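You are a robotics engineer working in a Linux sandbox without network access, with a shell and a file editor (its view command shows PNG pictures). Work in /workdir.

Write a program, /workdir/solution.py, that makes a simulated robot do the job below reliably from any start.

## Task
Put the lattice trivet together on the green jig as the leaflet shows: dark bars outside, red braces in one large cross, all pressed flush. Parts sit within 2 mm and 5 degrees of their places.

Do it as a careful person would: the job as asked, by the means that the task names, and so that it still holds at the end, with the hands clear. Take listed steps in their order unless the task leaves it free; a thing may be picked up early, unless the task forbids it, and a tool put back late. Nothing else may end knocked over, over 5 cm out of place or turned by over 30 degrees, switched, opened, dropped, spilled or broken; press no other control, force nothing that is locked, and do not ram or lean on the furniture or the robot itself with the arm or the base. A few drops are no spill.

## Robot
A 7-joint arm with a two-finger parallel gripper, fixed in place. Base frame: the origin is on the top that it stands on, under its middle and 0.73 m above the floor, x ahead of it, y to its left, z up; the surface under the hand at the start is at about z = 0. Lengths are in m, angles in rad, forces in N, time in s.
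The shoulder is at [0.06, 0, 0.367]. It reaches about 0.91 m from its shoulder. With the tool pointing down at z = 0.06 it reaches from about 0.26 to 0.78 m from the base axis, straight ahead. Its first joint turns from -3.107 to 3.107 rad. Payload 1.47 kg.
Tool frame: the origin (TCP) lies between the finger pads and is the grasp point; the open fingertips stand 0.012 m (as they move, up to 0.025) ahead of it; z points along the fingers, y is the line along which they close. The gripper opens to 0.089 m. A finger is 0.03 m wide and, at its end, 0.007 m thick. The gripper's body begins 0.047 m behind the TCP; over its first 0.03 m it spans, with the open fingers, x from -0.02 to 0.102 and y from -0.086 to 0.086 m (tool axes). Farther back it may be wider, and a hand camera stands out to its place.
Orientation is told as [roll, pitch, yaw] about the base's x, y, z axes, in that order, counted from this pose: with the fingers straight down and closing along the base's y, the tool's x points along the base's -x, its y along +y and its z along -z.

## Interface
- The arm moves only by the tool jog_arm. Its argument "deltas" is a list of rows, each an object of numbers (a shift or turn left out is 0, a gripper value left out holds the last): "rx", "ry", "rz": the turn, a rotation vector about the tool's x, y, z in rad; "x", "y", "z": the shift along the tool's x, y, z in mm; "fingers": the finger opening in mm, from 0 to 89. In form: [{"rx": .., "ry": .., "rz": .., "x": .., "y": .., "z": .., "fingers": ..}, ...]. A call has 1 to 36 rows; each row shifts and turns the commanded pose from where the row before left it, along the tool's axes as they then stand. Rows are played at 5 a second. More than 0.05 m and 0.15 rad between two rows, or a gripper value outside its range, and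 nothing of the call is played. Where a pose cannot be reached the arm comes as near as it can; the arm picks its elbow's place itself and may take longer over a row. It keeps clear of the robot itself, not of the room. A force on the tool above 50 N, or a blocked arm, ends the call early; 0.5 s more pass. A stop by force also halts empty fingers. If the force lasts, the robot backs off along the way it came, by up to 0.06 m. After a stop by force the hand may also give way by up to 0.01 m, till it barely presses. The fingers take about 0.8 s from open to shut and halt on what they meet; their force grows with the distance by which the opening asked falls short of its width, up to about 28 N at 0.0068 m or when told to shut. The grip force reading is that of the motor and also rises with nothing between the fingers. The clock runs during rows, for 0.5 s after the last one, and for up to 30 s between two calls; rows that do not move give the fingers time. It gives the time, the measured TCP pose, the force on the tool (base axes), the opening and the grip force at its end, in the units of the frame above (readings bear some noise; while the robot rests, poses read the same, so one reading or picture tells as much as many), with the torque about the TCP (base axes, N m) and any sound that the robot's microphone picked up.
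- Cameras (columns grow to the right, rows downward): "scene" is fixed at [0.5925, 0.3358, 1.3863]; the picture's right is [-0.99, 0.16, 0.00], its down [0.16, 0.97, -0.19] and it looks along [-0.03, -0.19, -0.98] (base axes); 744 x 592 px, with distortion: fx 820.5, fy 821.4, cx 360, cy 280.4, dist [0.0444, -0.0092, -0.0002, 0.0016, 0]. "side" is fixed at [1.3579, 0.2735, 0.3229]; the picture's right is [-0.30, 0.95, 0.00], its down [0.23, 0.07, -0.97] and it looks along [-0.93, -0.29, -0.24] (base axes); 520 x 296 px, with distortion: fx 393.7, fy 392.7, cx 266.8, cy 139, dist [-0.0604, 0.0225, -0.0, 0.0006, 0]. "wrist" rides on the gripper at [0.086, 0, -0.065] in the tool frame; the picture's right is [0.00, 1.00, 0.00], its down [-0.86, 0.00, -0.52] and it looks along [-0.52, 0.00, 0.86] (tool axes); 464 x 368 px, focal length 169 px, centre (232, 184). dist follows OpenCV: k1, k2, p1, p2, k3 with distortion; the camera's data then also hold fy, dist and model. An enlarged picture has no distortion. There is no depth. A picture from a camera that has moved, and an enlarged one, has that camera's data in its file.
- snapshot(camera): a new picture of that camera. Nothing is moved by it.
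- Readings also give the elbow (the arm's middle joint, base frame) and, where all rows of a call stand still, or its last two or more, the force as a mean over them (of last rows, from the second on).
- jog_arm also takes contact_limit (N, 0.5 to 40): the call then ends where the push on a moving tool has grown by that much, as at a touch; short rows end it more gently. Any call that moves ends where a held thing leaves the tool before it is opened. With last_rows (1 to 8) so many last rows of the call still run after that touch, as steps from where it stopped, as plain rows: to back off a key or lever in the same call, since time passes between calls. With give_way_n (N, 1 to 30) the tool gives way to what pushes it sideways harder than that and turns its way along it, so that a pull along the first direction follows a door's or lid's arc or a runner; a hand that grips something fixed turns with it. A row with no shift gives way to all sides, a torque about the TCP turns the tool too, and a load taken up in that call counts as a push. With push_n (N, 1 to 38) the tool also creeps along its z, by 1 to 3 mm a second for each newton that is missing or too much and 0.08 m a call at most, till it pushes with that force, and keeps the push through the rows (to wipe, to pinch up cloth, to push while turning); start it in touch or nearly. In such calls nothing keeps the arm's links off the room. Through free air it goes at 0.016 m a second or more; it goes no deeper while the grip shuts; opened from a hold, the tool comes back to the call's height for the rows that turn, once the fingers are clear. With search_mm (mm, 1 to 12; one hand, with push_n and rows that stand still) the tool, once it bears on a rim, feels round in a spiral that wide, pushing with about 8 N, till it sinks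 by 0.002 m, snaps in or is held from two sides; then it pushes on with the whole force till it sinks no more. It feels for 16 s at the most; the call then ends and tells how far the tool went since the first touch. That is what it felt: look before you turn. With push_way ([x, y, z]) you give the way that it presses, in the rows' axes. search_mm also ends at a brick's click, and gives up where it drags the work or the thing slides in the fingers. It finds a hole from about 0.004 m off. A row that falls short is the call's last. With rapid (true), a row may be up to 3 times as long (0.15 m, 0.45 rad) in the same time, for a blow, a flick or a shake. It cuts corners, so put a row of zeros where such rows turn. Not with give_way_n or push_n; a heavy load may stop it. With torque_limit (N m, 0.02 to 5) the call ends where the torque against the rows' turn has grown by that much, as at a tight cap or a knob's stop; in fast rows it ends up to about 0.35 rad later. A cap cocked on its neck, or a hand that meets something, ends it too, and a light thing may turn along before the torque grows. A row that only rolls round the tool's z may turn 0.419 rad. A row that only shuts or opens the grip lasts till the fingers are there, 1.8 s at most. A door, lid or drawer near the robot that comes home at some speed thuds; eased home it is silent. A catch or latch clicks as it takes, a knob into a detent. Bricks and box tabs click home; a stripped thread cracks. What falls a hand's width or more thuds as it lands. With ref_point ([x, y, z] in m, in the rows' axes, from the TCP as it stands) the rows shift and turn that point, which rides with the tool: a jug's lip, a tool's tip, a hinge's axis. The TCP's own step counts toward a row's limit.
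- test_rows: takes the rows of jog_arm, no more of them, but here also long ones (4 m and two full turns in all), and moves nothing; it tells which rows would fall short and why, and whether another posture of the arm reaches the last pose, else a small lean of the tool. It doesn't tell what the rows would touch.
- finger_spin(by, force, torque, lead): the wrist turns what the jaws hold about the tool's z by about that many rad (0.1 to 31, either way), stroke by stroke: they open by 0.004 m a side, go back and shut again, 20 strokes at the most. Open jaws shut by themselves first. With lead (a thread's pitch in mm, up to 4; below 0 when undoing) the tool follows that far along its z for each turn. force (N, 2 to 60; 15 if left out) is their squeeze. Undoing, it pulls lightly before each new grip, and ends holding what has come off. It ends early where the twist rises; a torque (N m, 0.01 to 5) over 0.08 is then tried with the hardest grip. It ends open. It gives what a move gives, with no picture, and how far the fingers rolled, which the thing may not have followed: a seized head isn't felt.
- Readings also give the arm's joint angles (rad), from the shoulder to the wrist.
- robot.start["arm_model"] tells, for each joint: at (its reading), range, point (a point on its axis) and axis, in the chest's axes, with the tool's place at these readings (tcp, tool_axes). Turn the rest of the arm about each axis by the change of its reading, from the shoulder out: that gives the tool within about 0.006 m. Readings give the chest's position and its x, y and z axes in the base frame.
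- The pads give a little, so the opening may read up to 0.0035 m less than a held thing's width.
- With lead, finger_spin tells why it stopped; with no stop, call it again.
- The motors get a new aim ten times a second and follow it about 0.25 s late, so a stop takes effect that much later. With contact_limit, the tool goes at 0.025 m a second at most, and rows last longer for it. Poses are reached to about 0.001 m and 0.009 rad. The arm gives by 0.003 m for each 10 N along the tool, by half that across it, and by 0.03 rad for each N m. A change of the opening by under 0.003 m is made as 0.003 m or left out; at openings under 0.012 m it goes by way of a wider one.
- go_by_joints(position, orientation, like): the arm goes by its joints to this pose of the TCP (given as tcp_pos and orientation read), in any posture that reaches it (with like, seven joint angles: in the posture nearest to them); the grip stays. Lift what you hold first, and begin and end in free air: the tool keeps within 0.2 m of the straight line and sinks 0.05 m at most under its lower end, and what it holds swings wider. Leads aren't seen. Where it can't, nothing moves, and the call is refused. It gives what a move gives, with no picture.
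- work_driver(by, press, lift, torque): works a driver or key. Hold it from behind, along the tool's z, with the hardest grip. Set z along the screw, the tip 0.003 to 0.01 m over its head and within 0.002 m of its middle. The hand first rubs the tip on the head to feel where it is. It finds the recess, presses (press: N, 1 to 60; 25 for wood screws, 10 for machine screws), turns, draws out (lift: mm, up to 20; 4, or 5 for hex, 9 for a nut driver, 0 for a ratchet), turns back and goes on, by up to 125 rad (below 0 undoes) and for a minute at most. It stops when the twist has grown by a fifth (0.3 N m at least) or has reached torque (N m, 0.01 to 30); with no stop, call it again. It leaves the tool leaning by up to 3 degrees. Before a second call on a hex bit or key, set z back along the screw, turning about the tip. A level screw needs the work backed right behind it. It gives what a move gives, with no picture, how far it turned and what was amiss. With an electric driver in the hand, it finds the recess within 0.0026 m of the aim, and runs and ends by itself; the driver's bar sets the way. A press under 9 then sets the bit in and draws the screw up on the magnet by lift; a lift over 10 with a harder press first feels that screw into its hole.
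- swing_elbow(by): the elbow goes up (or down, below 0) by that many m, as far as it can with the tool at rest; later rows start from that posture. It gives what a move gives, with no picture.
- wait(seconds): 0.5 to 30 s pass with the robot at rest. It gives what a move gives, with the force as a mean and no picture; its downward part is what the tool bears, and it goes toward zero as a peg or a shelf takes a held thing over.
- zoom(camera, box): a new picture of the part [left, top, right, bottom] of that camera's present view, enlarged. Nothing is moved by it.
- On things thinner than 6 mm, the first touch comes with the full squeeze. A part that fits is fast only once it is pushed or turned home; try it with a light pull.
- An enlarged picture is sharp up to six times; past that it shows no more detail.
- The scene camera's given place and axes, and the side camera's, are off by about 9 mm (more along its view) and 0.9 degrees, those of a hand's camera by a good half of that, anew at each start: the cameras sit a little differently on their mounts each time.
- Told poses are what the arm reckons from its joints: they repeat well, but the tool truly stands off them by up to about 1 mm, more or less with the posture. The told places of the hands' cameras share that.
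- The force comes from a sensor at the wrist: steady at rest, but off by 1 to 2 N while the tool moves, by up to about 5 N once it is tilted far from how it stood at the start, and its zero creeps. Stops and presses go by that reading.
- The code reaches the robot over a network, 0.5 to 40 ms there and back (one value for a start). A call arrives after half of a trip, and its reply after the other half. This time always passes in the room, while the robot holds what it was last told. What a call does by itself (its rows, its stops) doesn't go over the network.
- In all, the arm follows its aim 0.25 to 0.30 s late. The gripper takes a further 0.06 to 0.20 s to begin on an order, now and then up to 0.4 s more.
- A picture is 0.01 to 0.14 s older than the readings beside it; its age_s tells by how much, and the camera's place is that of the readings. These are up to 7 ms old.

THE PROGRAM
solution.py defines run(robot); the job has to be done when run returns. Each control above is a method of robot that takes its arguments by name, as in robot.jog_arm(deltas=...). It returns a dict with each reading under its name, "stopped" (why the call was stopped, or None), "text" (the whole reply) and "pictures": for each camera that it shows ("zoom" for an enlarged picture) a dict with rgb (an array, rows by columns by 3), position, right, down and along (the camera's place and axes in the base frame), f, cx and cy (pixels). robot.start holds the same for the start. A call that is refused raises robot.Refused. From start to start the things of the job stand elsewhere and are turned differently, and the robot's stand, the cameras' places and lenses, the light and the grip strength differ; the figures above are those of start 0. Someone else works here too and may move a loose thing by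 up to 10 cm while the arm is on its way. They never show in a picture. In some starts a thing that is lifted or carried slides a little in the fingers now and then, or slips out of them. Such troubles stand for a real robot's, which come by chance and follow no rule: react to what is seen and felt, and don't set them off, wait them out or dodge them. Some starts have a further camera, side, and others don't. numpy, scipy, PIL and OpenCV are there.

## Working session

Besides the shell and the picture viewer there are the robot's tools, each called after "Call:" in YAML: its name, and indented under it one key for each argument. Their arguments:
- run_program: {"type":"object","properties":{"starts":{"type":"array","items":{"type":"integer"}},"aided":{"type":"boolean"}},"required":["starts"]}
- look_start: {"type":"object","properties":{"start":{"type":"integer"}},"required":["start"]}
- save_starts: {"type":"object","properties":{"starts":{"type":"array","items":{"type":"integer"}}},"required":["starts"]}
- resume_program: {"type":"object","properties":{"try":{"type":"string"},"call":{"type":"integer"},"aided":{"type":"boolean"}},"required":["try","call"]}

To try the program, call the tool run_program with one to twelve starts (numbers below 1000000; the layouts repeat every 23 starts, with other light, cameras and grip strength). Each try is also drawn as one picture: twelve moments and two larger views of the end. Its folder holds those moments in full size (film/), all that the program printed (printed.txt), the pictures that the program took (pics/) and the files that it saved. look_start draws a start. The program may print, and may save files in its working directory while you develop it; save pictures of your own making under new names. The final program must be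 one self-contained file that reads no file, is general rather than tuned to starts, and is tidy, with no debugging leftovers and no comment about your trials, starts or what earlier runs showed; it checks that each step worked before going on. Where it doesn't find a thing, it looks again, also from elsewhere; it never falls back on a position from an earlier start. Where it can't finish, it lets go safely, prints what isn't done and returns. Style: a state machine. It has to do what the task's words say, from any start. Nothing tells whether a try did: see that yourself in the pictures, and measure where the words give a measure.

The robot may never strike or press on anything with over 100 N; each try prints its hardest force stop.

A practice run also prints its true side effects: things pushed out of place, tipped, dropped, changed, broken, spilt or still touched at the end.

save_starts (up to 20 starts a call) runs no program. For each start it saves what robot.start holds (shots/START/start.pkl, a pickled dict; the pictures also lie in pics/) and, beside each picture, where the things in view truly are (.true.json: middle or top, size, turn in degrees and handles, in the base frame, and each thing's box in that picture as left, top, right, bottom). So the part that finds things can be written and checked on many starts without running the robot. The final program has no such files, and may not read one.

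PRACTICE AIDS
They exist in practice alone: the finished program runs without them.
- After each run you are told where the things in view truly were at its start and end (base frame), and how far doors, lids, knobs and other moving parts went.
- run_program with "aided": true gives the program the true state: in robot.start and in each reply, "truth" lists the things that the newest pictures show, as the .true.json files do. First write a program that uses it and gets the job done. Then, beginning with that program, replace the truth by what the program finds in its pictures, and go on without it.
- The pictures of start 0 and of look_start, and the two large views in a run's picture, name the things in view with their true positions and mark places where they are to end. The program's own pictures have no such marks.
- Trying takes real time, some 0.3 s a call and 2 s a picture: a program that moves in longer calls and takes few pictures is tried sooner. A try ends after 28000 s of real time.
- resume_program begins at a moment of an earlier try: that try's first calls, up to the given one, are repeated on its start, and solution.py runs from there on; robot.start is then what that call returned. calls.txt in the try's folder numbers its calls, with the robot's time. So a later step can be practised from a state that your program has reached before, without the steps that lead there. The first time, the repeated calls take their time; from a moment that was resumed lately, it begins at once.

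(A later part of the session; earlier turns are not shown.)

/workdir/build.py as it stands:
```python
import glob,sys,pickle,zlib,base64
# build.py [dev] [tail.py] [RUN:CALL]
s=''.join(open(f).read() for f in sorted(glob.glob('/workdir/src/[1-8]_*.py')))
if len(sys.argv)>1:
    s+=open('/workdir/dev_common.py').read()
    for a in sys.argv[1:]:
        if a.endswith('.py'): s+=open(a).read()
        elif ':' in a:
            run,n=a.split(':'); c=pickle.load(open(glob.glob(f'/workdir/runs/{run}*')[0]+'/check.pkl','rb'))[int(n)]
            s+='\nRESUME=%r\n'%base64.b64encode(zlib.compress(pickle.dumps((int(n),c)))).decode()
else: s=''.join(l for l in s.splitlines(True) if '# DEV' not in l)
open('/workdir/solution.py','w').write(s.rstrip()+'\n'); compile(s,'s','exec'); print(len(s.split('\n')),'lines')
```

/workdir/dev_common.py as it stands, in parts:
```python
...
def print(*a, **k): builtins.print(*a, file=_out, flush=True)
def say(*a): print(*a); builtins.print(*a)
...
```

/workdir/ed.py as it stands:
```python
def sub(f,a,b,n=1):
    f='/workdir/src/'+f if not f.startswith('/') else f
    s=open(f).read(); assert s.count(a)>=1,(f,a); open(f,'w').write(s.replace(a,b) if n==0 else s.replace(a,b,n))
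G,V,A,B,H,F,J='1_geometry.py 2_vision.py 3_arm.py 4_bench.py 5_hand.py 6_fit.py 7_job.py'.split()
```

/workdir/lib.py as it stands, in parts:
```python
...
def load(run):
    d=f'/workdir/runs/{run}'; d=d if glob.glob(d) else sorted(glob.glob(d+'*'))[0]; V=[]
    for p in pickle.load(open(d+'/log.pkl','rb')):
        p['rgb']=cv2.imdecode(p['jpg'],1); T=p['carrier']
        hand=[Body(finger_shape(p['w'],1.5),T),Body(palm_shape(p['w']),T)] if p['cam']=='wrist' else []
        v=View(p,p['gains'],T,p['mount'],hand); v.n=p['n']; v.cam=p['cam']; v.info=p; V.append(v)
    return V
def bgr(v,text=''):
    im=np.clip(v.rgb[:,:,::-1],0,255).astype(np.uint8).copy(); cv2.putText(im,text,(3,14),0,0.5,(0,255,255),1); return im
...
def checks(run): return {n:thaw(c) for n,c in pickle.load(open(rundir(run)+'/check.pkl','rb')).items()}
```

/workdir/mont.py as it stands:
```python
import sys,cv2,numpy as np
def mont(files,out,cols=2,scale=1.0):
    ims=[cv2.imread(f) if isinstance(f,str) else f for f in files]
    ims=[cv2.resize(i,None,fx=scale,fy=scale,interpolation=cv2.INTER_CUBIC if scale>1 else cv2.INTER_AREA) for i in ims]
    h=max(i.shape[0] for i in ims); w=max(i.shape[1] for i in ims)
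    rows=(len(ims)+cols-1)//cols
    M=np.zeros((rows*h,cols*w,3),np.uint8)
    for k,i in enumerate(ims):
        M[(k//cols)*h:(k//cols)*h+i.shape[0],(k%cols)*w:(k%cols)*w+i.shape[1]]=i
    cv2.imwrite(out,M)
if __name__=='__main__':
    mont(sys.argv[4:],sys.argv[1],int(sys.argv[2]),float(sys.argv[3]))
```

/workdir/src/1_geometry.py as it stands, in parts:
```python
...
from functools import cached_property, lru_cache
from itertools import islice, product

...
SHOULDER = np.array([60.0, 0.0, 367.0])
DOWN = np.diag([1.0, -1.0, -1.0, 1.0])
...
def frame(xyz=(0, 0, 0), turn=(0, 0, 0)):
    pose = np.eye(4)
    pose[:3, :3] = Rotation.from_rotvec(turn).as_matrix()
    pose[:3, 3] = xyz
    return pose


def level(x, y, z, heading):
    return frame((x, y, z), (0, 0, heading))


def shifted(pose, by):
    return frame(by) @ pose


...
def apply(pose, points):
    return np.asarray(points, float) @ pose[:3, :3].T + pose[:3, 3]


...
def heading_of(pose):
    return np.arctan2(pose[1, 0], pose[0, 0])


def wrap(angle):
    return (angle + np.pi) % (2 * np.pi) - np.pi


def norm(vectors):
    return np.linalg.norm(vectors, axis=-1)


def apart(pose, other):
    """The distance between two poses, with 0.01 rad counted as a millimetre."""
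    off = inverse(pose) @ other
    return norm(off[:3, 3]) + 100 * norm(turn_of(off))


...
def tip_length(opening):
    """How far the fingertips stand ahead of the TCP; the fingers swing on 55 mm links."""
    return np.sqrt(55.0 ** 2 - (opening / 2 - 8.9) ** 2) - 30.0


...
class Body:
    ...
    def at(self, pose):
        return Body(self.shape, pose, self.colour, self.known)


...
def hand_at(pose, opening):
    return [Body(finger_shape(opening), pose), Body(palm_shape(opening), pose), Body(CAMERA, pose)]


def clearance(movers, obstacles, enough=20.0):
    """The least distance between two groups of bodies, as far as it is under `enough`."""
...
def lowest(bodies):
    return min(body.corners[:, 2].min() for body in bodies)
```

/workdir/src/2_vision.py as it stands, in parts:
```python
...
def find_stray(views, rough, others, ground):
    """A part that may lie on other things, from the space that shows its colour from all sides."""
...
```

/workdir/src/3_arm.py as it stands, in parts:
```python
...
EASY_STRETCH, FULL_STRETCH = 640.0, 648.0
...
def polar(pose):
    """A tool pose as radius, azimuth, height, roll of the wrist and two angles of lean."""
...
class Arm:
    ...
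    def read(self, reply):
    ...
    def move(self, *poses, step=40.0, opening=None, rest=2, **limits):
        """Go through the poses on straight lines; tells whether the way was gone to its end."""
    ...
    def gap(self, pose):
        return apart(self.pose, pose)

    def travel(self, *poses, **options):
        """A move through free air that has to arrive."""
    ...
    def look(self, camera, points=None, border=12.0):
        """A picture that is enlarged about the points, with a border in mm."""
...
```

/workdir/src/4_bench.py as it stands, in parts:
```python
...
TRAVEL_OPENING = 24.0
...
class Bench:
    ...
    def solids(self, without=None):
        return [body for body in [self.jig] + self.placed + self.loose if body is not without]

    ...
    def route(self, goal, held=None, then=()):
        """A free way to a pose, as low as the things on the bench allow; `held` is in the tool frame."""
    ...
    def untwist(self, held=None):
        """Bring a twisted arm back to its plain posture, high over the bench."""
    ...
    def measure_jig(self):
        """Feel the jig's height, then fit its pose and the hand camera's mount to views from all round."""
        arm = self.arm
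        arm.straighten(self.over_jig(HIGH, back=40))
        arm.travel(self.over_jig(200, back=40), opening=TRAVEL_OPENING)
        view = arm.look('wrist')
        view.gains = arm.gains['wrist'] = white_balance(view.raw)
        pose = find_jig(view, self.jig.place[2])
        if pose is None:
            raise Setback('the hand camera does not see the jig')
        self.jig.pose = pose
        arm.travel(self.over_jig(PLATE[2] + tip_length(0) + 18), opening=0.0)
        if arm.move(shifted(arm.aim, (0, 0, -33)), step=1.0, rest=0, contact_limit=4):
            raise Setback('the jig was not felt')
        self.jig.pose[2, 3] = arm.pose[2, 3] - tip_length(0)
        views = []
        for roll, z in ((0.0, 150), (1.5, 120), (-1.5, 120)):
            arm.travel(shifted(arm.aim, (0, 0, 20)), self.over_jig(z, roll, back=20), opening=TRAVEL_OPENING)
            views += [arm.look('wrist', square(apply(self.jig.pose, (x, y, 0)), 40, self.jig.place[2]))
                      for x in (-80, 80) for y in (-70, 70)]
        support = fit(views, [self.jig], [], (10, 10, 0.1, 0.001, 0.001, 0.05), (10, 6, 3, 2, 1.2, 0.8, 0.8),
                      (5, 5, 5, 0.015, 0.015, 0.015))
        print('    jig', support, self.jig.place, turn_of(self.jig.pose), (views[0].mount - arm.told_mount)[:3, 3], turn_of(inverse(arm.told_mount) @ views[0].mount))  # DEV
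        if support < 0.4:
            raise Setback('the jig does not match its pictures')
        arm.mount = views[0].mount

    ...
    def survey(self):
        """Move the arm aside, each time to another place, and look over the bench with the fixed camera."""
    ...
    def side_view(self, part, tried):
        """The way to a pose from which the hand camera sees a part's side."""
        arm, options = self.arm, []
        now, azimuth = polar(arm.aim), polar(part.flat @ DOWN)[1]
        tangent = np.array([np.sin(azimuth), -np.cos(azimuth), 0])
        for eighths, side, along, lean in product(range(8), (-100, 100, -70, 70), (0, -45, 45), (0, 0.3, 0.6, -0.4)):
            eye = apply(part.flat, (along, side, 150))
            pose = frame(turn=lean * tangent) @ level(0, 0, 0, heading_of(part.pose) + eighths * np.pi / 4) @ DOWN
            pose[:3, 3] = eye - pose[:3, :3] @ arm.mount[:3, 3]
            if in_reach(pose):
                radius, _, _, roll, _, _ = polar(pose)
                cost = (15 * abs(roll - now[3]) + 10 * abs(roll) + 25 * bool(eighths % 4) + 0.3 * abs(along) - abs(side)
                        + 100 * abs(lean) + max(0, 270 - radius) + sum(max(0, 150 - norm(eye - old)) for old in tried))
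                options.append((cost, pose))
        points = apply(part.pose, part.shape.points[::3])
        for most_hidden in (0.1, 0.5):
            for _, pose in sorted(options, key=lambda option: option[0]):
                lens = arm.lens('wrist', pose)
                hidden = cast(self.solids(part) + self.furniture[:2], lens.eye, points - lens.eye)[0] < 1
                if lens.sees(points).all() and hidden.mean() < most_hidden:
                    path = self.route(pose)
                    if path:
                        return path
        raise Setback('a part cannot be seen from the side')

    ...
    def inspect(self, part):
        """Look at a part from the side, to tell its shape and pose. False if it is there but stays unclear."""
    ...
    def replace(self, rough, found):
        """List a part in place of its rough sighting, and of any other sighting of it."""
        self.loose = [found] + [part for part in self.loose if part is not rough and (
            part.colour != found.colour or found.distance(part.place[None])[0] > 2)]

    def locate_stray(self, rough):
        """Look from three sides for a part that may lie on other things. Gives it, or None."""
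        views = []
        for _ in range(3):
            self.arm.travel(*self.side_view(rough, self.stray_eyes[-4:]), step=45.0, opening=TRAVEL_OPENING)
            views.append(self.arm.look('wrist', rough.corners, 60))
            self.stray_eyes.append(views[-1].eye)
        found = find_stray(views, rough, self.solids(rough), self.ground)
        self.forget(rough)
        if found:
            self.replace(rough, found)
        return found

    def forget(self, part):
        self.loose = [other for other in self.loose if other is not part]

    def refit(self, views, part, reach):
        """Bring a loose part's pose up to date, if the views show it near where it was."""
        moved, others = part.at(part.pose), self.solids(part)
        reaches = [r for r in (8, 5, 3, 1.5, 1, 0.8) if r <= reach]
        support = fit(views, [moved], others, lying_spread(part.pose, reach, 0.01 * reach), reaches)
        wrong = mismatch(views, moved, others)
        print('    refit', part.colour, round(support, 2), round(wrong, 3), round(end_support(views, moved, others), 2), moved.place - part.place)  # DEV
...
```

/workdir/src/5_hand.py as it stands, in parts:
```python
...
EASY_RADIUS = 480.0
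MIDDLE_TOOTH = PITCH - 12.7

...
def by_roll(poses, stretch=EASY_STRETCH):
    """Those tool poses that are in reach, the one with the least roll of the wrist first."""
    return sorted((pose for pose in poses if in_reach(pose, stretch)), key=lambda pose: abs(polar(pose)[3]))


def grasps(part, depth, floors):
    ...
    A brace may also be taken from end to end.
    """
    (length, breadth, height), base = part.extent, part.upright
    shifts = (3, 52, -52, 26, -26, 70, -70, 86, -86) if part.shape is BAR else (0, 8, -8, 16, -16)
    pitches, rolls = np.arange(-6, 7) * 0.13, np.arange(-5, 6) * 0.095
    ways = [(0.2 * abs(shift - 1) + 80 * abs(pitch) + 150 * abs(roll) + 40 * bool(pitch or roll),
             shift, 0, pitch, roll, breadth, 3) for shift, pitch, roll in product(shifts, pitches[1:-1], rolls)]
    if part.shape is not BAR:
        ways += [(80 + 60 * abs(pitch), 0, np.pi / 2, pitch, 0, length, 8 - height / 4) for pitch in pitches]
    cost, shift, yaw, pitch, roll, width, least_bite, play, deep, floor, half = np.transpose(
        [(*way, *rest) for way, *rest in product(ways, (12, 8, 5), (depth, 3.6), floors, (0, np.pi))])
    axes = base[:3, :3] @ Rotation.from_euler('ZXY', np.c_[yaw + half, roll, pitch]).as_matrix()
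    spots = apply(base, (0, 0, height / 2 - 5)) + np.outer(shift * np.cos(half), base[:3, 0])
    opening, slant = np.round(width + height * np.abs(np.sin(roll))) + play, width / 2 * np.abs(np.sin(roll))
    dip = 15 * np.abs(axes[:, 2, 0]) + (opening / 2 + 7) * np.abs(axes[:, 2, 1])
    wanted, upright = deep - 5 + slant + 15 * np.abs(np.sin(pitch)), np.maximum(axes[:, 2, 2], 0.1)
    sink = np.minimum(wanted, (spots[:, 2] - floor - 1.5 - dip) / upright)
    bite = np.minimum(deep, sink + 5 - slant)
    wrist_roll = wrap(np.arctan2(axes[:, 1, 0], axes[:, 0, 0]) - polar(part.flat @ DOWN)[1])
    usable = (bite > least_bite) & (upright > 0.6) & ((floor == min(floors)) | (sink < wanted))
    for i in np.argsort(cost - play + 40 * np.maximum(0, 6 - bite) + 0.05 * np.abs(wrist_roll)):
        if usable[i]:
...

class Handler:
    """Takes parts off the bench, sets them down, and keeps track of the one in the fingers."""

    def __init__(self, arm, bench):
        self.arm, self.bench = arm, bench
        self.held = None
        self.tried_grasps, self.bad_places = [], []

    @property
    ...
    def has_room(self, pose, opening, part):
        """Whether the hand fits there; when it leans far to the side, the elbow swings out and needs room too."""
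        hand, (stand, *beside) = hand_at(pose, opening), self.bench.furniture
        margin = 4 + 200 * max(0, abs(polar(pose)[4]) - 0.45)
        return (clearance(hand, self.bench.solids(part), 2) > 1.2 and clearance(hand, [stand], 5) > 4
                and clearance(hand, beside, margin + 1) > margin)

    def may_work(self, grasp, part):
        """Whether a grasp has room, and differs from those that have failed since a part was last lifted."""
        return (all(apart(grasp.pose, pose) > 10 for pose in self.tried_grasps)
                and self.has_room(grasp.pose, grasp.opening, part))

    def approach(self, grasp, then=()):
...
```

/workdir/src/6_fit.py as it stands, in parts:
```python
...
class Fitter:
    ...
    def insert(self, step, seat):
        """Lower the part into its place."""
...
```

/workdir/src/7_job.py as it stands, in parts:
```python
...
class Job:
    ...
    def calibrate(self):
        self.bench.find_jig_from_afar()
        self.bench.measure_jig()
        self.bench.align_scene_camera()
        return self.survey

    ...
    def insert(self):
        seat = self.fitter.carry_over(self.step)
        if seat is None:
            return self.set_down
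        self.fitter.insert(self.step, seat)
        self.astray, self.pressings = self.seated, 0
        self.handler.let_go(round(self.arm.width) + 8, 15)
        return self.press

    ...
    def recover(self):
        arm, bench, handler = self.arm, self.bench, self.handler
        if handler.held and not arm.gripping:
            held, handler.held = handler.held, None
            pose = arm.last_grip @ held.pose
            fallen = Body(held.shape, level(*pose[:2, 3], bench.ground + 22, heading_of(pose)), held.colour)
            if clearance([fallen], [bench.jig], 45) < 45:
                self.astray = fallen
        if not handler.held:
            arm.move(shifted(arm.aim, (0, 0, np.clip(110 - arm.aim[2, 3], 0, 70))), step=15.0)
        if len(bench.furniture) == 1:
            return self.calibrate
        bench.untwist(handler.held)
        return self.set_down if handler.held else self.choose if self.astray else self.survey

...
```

View /workdir/pics/a.png

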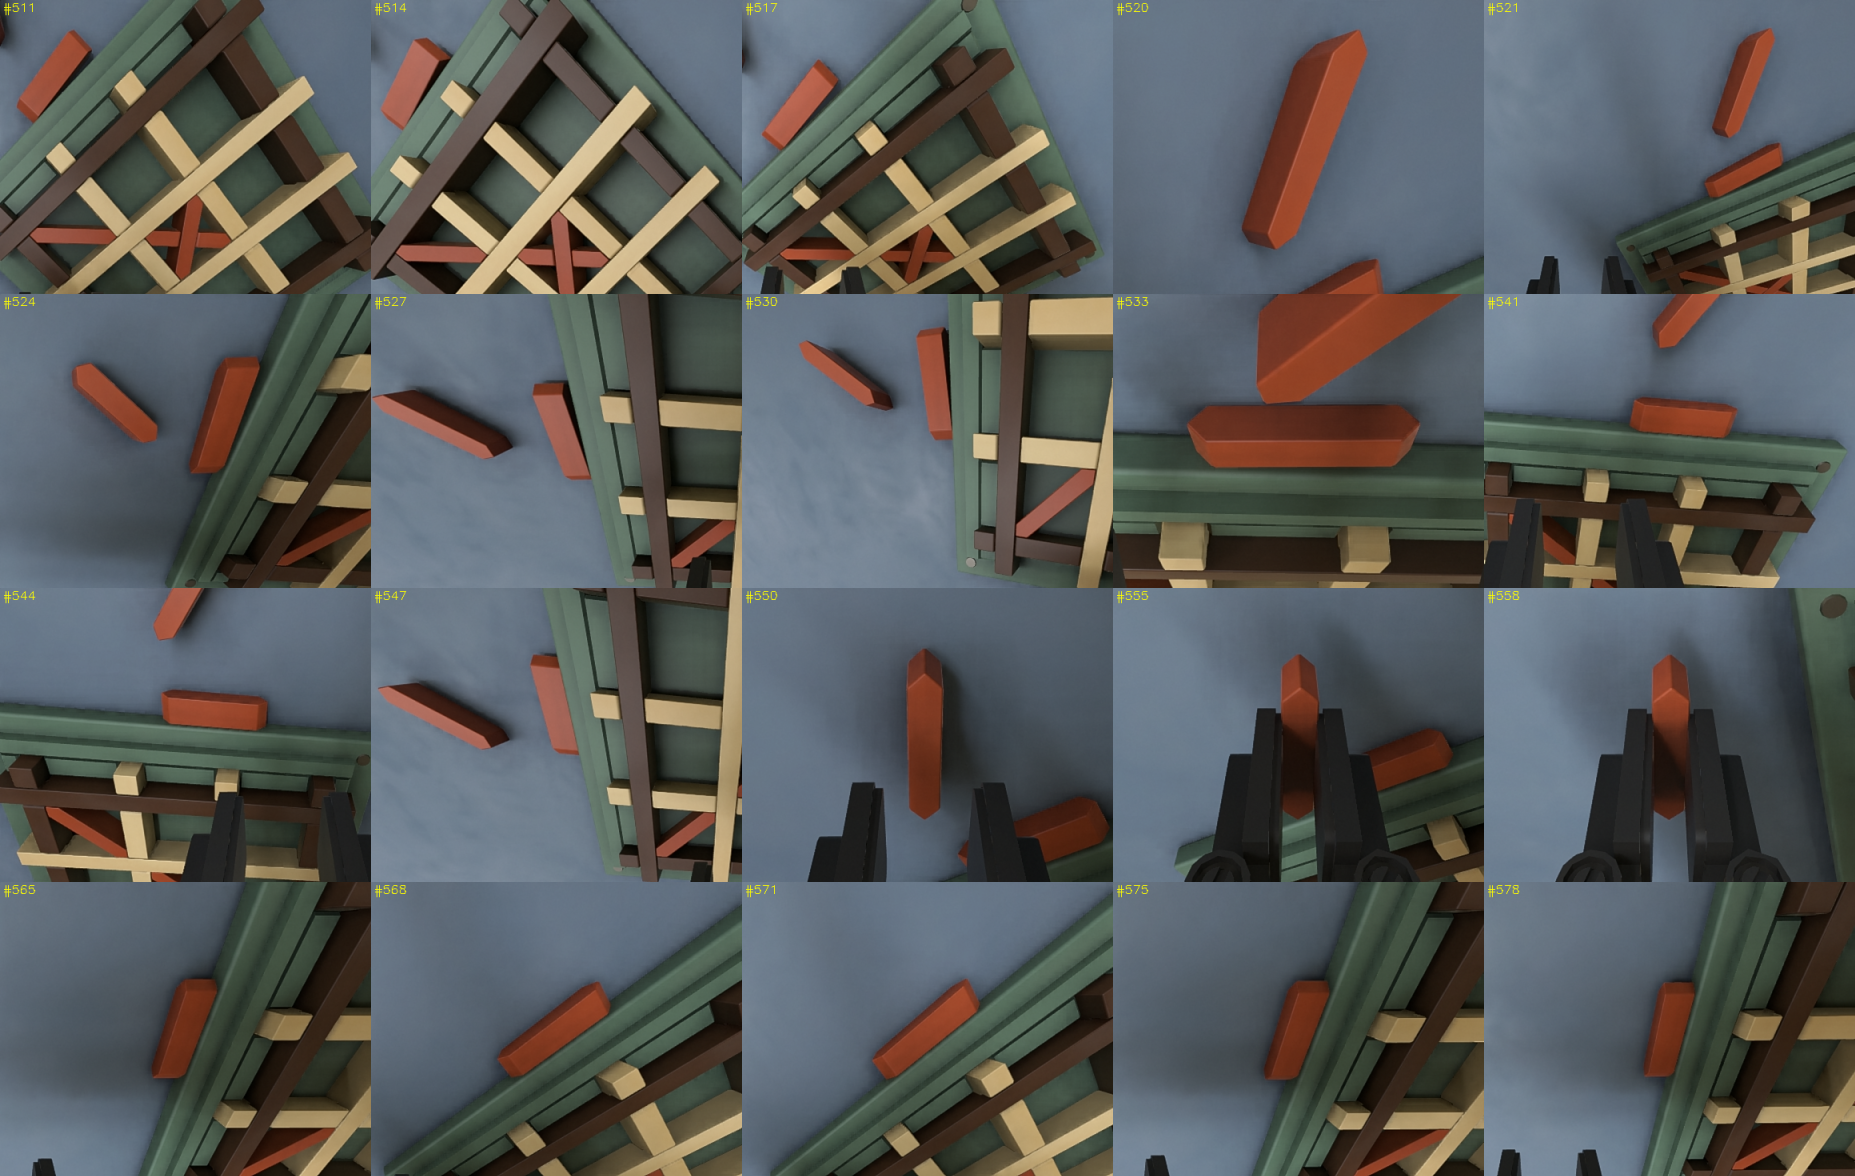

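```bash
cd /workdir && sed -n '/^   #66[0-9] /,/^   #68[0-9] /p' runs/021_start47/log.txt | cut -c1-200 | head -30; echo; sed -n '/^   #26[0-9] /,/^   #35[1-9] /p' runs/021_start50/log.txt | grep -E "grasp|refit|contact_limit|Setback|  id" | cut -c1-170;  sed -n '/^   #73[0-9] /,/^   #77[0-9] /p' runs/021_start55/log.txt | grep -vE "^   #" | cut -c1-170; python3 - <<'E'
exec(open('lib.py').read())
ims=[]
for r,a,b,k in (('50',678,690,3),('50',815,860,30),('55',792,803,3),('55',840,870,30),('47',651,662,3),('47',663,682,6)):
    V=load('021_start'+r); sel=[v for v in V if a<v.n<b and v.cam=='wrist']
    if k==30: sel=[v for v in sel if v.info['w']>20][-7:-4]
    ims+=[bgr(v,f'{r} #{v.n}') for v in sel[:k]]
mont(ims,'pics/a.png',6,0.7)
E
```

```text
   #660 jog n9  [ 246.8 -207.6   99.2] F [-0.3, -0.1, -0.1] w 24.8 M [0.0, -0.05, 0.0] q [-0.2 -0.  -0.7  2.9 -0.1  0.2 -1.6] t 986.8  {'mean force': [-0.49, 0.11, -0.07]}
    stray 42 113.664
STATE survey 13
   #663 jog n22  [  52.6 -298.3  349.9] F [-0.2, -0.1, -0.1] w 24.8 M [0.02, -0.04, 0.0] q [-1.5 -0.6 -0.1  2.5 -0.   1.2  0. ] t 992.7  {'mean force': [-0.49, 0.09, 0.12]}
STATE choose 13
CHECKPOINT 667
STATE inspect 13
   #669 jog n17  [ 275.9 -278.6   85. ] F [-0.4, 0.1, -0.1] w 24.8 M [-0.01, -0.07, 0.0] q [-1.   0.2  0.   2.7 -0.1  0.3 -1.1] t 997.4  {'mean force': [-0.09, 0.01, -0.23]}
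    id red [ 346.7 -161.9    4.7] [0.151 0.059 0.461 0.109 0.176 0.108]
STATE choose 13
CHECKPOINT 671
STATE roll_over 13
STATE take 13
   #673 jog n9  [ 346.4 -162.4   61.9] F [-0.5, -0.2, 0.0] w 28.1 M [0.03, -0.08, 0.0] q [-0.6  0.3  0.1  2.7 -0.1  0.1 -0.6] t 1000.6  {'mean force': [-0.43, -0.2, -0.01]}
    grasp [329.239  -0.514  28.66    0.717   0.      0.   ] 28 [ 0.    -0.003 23.993]
    refit red 0.88 0.002 1.0 [-0.272 -0.275 -0.099]
   #675 jog n11  [ 346.1 -161.9   45.3] F [-0.5, -0.1, 0.0] w 28.1 M [0.01, -0.09, 0.0] q [-0.6  0.3  0.1  2.7 -0.2  0.1 -0.6] t 1003.4  {'mean force': [-0.41, -0.14, -0.09]}
   #676 jog n10 {'contact_limit': 6} [ 346.  -162.2   29.4] F [0.0, 0.2, 1.0] w 28.1 M [0.0, -0.05, 0.01] q [-0.6  0.4  0.   2.7 -0.2  0.  -0.6] t 1005.8 stopped in row 10: the force on the tool passe
   #677 jog n1  [ 345.9 -162.2   29.6] F [-0.5, 0.4, 0.7] w 16.1 M [0.0, -0.09, 0.0] q [-0.6  0.4  0.   2.7 -0.2  0.  -0.6] t 1007.0  {'mean force': [-0.37, 0.15, 0.85], 'stops so far': '1, the hardes
   #678 jog n7  [ 346.3 -162.1   59.5] F [-0.4, 0.0, -0.2] w 16.1 M [0.0, -0.07, 0.0] q [-0.7  0.3  0.1  2.7 -0.2  0.1 -0.6] t 1009.0  {'mean force': [-0.47, -0.04, -0.32], 'stops so far': '1, the har
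    held same  0.81 1.0 -0.58 ends 1.0 [ 0.595 -0.204 24.099] d [ 0.058 -0.204 -0.932] [ -0.103 -12.589  -0.057]
STATE set_down 13
   #682 jog n13  [374.9 -96.   50.5] F [-0.5, -0.1, -0.3] w 16.1 M [0.02, -0.08, 0.0] q [-0.3  0.3  0.   2.7 -0.1  0.1  0. ] t 1012.7  {'mean force': [-0.22, -0.03, -0.26], 'stops so far': '1, the har

    grasp [127.852   0.15   31.667   1.489   0.024   0.285] 28 [ 3.    -6.012 23.433]
    refit dark 0.96 0.004 1.0 [ 0.365 -0.88   0.046]
   #267 jog n11 {'contact_limit': 6} [188.7  17.3  38.2] F [-0.1, 0.7, 0.4] w 28.0 M [-0.09, -0.02, 0.03] q [ 0.2  0.2  0.   3.1  0.3  0.1 -1.7] t 360.1  {'mean force': [
Setback: the fingers met something on their way down.
    id dark [178.8  14.9   5.1] [0.141 0.181 0.028 0.257]
    grasp [127.485   0.099  31.669  -1.602   0.01    0.286] 28 [-3.    -6.043 23.539]
    refit dark 0.85 0.005 1.0 [-0.043 -0.25   0.366]
   #287 jog n10 {'contact_limit': 6} [188.8  12.7  37.4] F [-0.1, 0.8, 0.6] w 28.0 M [-0.1, -0.02, 0.03] q [-0.2  0.2  0.1  3.1 -0.5  0.1  1.9] t 385.7  {'mean force': [-
Setback: the fingers met something on their way down.
    id dark [178.7  15.8   5.5] [0.14  0.172 0.031 0.237]
    grasp [128.781  -0.079  31.663  -1.424  -0.042   0.283] 28 [-26.     -6.048  23.554]
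    refit dark 0.84 0.009 1.0 [0.023 0.056 0.089]
   #313 jog n10 {'contact_limit': 6} [189.2 -10.1  34.4] F [-0.2, 0.8, 0.2] w 28.0 M [-0.11, -0.01, 0.04] q [ 0.   0.2 -0.1  3.1 -0.3  0.1  1.7] t 414.2  {'mean force': [
Setback: the fingers met something on their way down.
    id dark [178.7  15.4   5.1] [0.142 0.168 0.03  0.252]
    grasp [128.663  -0.08   31.671   1.718  -0.041   0.283] 28 [-26.     -6.04   23.523]
    refit dark 0.97 0.003 1.0 [-0.038 -1.018 -0.036]
   #333 jog n10 {'contact_limit': 6} [188.9 -12.1  32.4] F [-0.3, 0.6, 0.7] w 28.0 M [-0.07, -0.05, 0.03] q [ 0.4  0.2 -0.2  3.1  0.7  0.1 -2.1] t 440.5  {'mean force': [
   #344 jog n15 {'contact_limit': 4} [396.2 185.   34.2] F [-0.3, 0.6, 0.5] w 12.5 M [-0.08, -0.03, 0.01] q [ 1.3  0.6 -0.6  2.4  1.1  0.4 -0.8] t 458.9 stopped in row 13
    held same  0.98 0.98 0.57 ends 1.0 [ 0.109 -0.141 27.704] d [-0.072 -0.141  0.463] [ 0.169 -3.889 -4.754]
STATE insert 12
    held same  0.97 0.97 -0.1 ends 1.0 [ 0.681 -0.016 26.964] d [ 0.232  0.116 -0.281] [ 0.266  6.443 -6.002]
    lattice 0.87 [-0.196 -0.318  0.035] [0.286 0.105 0.345]
    err [  0.416   0.446 -18.715] [-1.863 -2.842 -2.483] release 6.789030411051257
    above 0.7250350100037011 [ 0.303 -0.276] [ 0.047 -0.02 ]
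STATE press 12
    proud 12 -0.1988658964613208
    refit red 0.93 0.078 1.0 [ 0.703  0.458 -0.138]
STATE choose 13
CHECKPOINT 747
STATE inspect 13
    id red [ 314.  -672.     4.4] [0.017 0.245 0.078 0.291 0.054 0.256]
STATE choose 13
CHECKPOINT 751
STATE take 13
STATE make_room 13
Setback: a part cannot be gripped where it lies.
STATE recover 13
STATE survey 13
STATE choose 13
CHECKPOINT 759
STATE inspect 13
    id red [ 314.3 -673.7    4.4] [0.01  0.21  0.076 0.254 0.051 0.232]
STATE choose 13
CHECKPOINT 766
STATE take 13
    grasp [724.475  -1.179  32.218   0.777  -0.359  -0.179] 21 [-18.956  -8.401  23.993]
    refit red 0.99 0.036 1.0 [-0.36   2.536 -0.413]
```

View /workdir/pics/a.png

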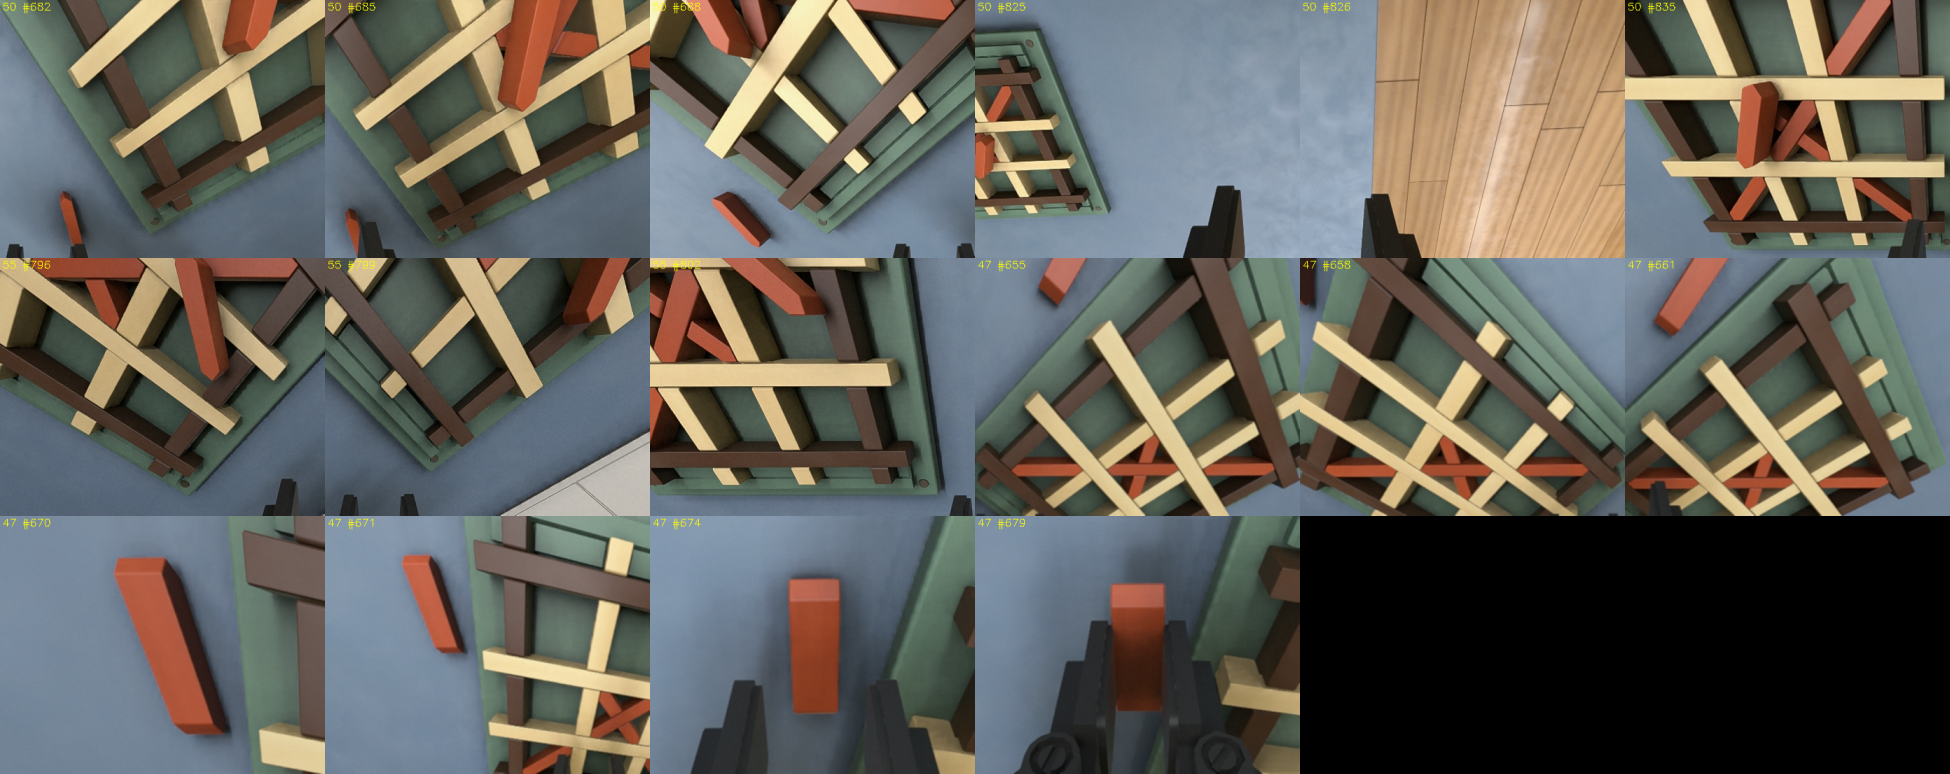

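```bash
cd /workdir && grep -E "^ *67[5-7]\b" runs/021_start47/calls.txt | cut -c1-600; grep "#676" runs/021_start47/log.txt; python3 - <<'E'
exec(open('lib.py').read())
C=checks('021_start47'); c=C[671]['bench']
V=load('021_start47'); v=[v for v in V if v.n==674][0]
T=v.carrier.copy(); T[:3,3]=(346,-162.2,28.6)
print(c['jig'].place, c['furniture'][1].place)
for nm,b in zip(('fingers','palm','cam'),hand_at(T,28)):
    print(nm,[round(clearance([b],[o],60),1) for o in [c['jig']]+c['placed']+c['furniture']], lowest([b]))
E
grep -h "passed its limit" runs/0*/log.txt | cut -c1-200
```

```text
675 1003.4 s jog_arm
676 1005.8 s jog_arm
677 1007.0 s jog_arm
   #676 jog n10 {'contact_limit': 6} [ 346.  -162.2   29.4] F [0.0, 0.2, 1.0] w 28.1 M [0.0, -0.05, 0.01] q [-0.6  0.4  0.   2.7 -0.2  0.  -0.6] t 1005.8 stopped in row 10: the force on the tool passed its limit at 50 N (the readings are from after the stop); the commanded pose is now the measured one {'mean force': [-1.76, 0.2, 5.53], 'stops so far': '1, the hardest at 50 N'}
[ 300.103 -298.014   12.222] [ 302.485 -523.224    0.222]
fingers [np.float64(2.6), 60, np.float64(19.2), 60, 60, np.float64(13.0), 60, np.float64(7.1), np.float64(48.5), 60, 60, 60, 60, 60, 60, 60, 60] 3.6930599388792977
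palm [np.float64(27.2), 60, np.float64(16.1), 60, np.float64(47.9), np.float64(15.8), 60, np.float64(15.8), np.float64(46.9), np.float64(52.3), np.float64(58.3), 60, 60, 60, 60, 60, 60] 43.613393405749996
cam [np.float64(56.5), 60, np.float64(46.8), 60, 60, np.float64(46.5), 60, 60, 60, 60, 60, 60, 60, 60, 60, 60, 60] 74.54676169657876
   #668 jog n1  [ 346.3 -251.4   62.6] F [0.2, 0.1, 0.7] w 0.0 M [-0.03, 0.13, 0.01] q [-0.3  0.4 -0.3  2.5  0.4  0.3 -0.2] t 951.7 stopped in row 1: the force on the tool passed its limit at 50 N (th
   #676 jog n10 {'contact_limit': 6} [ 346.  -162.2   29.4] F [0.0, 0.2, 1.0] w 28.1 M [0.0, -0.05, 0.01] q [-0.6  0.4  0.   2.7 -0.2  0.  -0.6] t 1005.8 stopped in row 10: the force on the tool passe
```

```bash
cd /workdir && python3 - <<'E'
from ed import *
# lengthwise grasps may be offset sideways; wide openings need more room
sub(H,'''        ways += [(80 + 60 * abs(pitch), 0, np.pi / 2, pitch, 0, length, 8 - height / 4) for pitch in pitches]
''','''        ways += [(80 + 60 * abs(pitch) + 3 * abs(shift), shift, np.pi / 2, pitch, 0, length, 8 - height / 4)
                 for shift, pitch in product((0, 5, -5, 9, -9, 12, -12), pitches)]
''')
sub(H,'''    spots = apply(base, (0, 0, height / 2 - 5)) + np.outer(shift * np.cos(half), base[:3, 0])
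''','''    spots = apply(base, np.c_[shift * np.cos(yaw + half), shift * np.sin(yaw + half), 0 * shift + height / 2 - 5])
''')
sub(H,'''        return (all(apart(grasp.pose, pose) > 10 for pose in self.tried_grasps)
                and self.has_room(grasp.pose, grasp.opening, part))
''','''        spare = round((grasp.opening - grasp.width - 5) / 2)
        return (all(apart(grasp.pose, pose) > 10 for pose in self.tried_grasps)
                and self.has_room(grasp.pose, grasp.opening + spare, part))
''')
sub(H,'''class Handler:''','''def touches(part):
    """The poses in which the shut fingertips rest on top of a part, upright or slanted for more reach."""
    azimuth = polar(part.flat @ DOWN)[1]
    tangent = np.array([np.sin(azimuth), -np.cos(azimuth), 0])
    length, breadth, height = part.extent
    tip = np.array(list(product((-15, 15), (-7, 7), [tip_length(0)])))
    for stretch, along, lean, across in product((EASY_STRETCH, FULL_STRETCH), (0, 0.28, -0.28, 0.45, -0.45),
                                                (0, 0.35, 0.62, 0.75, 0.88, -0.35), (0, 0.25, -0.25)):
        spot = apply(part.upright, (along * length, across * breadth, height / 2))
        poses = []
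        for quarters in range(4):
            heading = (azimuth if lean else heading_of(part.pose)) + quarters * np.pi / 2
            axes = frame(turn=lean * tangent) @ level(0, 0, 0, heading) @ DOWN
            corners = apply(axes, tip)
            poses.append(shifted(axes, spot - corners[corners[:, 2] < corners[:, 2].min() + 0.1].mean(0)))
        yield from by_roll(poses, stretch)


class Handler:''')
s=open('src/'+H).read()
s+='''
    def way_out(self, part):
        """The shift that takes a part furthest toward free table and easy reach; None if there is none."""
        obstacles = self.bench.obstacles(part)

        def room(shift):
            return clearance([part.at(shifted(part.pose, shift))], obstacles, 30)

        def merit(shift):
            return 2 * room(shift) - max(0, abs(norm((part.place + shift - SHOULDER)[:2]) - EASY_RADIUS) - 120)

        least, shifts = min(room((0, 0, 0)) - 0.5, 14), []
        for angle in heading_of(part.pose) + np.arange(16) * np.pi / 8:
            way = np.outer(np.arange(10, 91, 10), (np.cos(angle), np.sin(angle), 0))
            shifts += list(takewhile(lambda shift: room(shift) > least, way))[1:]
        return max(shifts, key=lambda shift: merit(shift) - 0.1 * norm(shift), default=None)

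    def drag(self, part):
        """Slide a part under the fingertips to where it can be gripped; False if there is no way for that."""
        arm, bench, shift = self.arm, self.bench, self.way_out(part)
        if shift is None:
            return False
        roomy = (pose for pose in touches(part)
                 if all(self.has_room(shifted(pose, t * shift + (0, 0, 1)), 0, part) for t in (0, 0.5, 1)))
        for pose in islice(roomy, 30):
            path = bench.route(shifted(pose, (0, 0, 22)), then=[pose, shifted(pose, shift)])
            if path:
                print('    drag', polar(pose), shift, part.place)  # DEV
                arm.travel(*path, step=45.0, opening=0.0)
                bench.forget(part)
                arm.move(shifted(pose, (0, 0, -4)), step=1.5, contact_limit=3)
                if arm.gap(pose) < 3:
                    arm.move(shifted(arm.aim, shift), step=5.0, contact_limit=12, push_n=PUSH,
                             push_way=list(-arm.aim[2, :3]))
                arm.aim = arm.pose
                arm.travel(shifted(arm.aim, (0, 0, 30)), step=10.0)
                return True
        return False
'''
s=s.replace("MIDDLE_TOOTH = ","PUSH = 4\nMIDDLE_TOOTH = ")
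open('src/'+H,'w').write(s)
sub(G,"import islice, product","import islice, product, takewhile")
sub(B,"for most_hidden in (0.1, 0.5):","for most_hidden in (0.1, 0.5, np.inf):")
sub(B,'''        views = []
        for _ in range(3):
            self.arm.travel(*self.side_view(rough, self.stray_eyes[-4:]), step=45.0, opening=TRAVEL_OPENING)
            views.append(self.arm.look('wrist', rough.corners, 60))
            self.stray_eyes.append(views[-1].eye)
        found = find_stray(views, rough, self.solids(rough), self.ground)
        self.forget(rough)
        if found:
            self.replace(rough, found)
        return found
''','''        self.forget(rough)
        found = None
        for border in (160 - rough.shape.size[0] / 2, 30):
            views, guess = [], found or rough
            for _ in range(3):
                self.arm.travel(*self.side_view(guess, self.stray_eyes[-4:]), step=45.0, opening=TRAVEL_OPENING)
                views.append(self.arm.look('wrist', guess.corners, border))
                self.stray_eyes.append(views[-1].eye)
            found = find_stray(views, guess, self.solids(), self.ground) or found
            if found is None:
                return None
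        self.replace(rough, found)
        return found
''')
sub(J,'''        self.fitter.insert(self.step, seat)
        self.astray, self.pressings = self.seated, 0
''','''        self.astray, self.pressings = self.seated, 0
        self.fitter.insert(self.step, seat)
''')
sub(J,"bench.ground + 22,","bench.ground + 28,")
E
cat > tail_drag.py <<'E'
def main(job, state):
    global PUSH
    job.calibrate(); job.survey()
    bench, handler = job.bench, job.handler
    for colour, lean_from, push in (('red', 0, 4), ('dark', 0, 4), ('light', 3, 4), ('red', 3, 4), ('dark', 2, 2), ('red', 0, 2)):
        PUSH = push
        try:
            part = min((p for p in bench.loose if p.colour == colour and not getattr(p, 'done', 0)), key=lambda p: -norm(p.place - SHOULDER) if lean_from else abs(norm(p.place - SHOULDER) - 600))
            bench.inspect(part); part = bench.loose[0]
            shift = handler.way_out(part)
            if norm(shift) < 45:
                big = shift * 45 / norm(shift)
                if clearance([part.at(shifted(part.pose, big))], bench.obstacles(part)) > 5: shift = big
            handler.way_out = lambda p: shift
            global touches
            base = touches
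            if lean_from: touches = lambda p: (x for x in base(p) if norm(polar(x)[4:]) > 0.6)
            ok = handler.drag(part); touches = base; del handler.way_out
            new = part.at(shifted(part.pose, shift)); new.known = False
            bench.survey()
            near = min((p for p in bench.loose if p.colour == colour), key=lambda p: norm(p.place - new.place))
            near.known = False; bench.inspect(near); got = bench.loose[0]; got.done = 1
            say(colour, lean_from, push, ok, 'shift', shift.round(), 'got', (got.place - part.place).round(), 'turn', round(np.degrees(wrap(2 * (heading_of(got.pose) - heading_of(part.pose))) / 2)), 'quarters', part.quarters, got.quarters)
            bench.untwist()
        except (Setback, job.arm.robot.Refused) as e:
            say('setback', e); job.recover()
E
python3 build.py dev tail_drag.py
```

```text
1911 lines
```

Call:
run_program:
  starts: [48,55]

```text
start 48: the program ran to its end; ended at 207 s after 153 calls; force stops 0; side effects: none; picture: runs/022_start48/film.png
truly, at the start (base frame, m): 
truly, at the end (base frame, m): 
red 0 4 True shift [24. 38.  0.] got [ 2.  4. -0.] turn 0 quarters 0 0
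dark 0 4 True shift [20. 40.  0.] got [ 8. 13.  0.] turn 0 quarters 0 0
light 3 4 True shift [-42. -16.   0.] got [-21. -13.   1.] turn 0 quarters 2 -2
red 3 4 True shift [-49.  75.   0.] got [-22.  19.  -3.] turn 0 quarters 2 -1
dark 2 2 True shift [-19. -41.   0.] got [-17. -37.  -0.] turn 0 quarters 2 2
red 0 2 True shift [ 5. 45.  0.] got [ 9. 16. -0.] turn -3 quarters 0 0
placed 0 real 261 cpu 23 calls 153 pics 74 t 206

start 55: the program ran to its end; ended at 199 s after 155 calls; force stops 0; side effects: none; picture: runs/022_start55/film.png
truly, at the start (base frame, m): 
truly, at the end (base frame, m): 
red 0 4 True shift [ 14. -43.   0.] got [  5. -20.  -0.] turn 1 quarters 0 0
dark 0 4 True shift [-16.  42.   0.] got [-13.  40.  -0.] turn 0 quarters 0 0
light 3 4 True shift [-41.  28.   0.] got [-25.  15.  -0.] turn 0 quarters 0 0
red 3 4 True shift [10. 44.  0.] got [-4. -0. -3.] turn 1 quarters 0 1
dark 2 2 True shift [-37.  26.   0.] got [-35.  24.  -0.] turn 0 quarters 0 0
red 0 2 True shift [ 40. -20.   0.] got [ 5. -4. -0.] turn 0 quarters 0 0
placed 0 real 240 cpu 24 calls 155 pics 74 t 199
```

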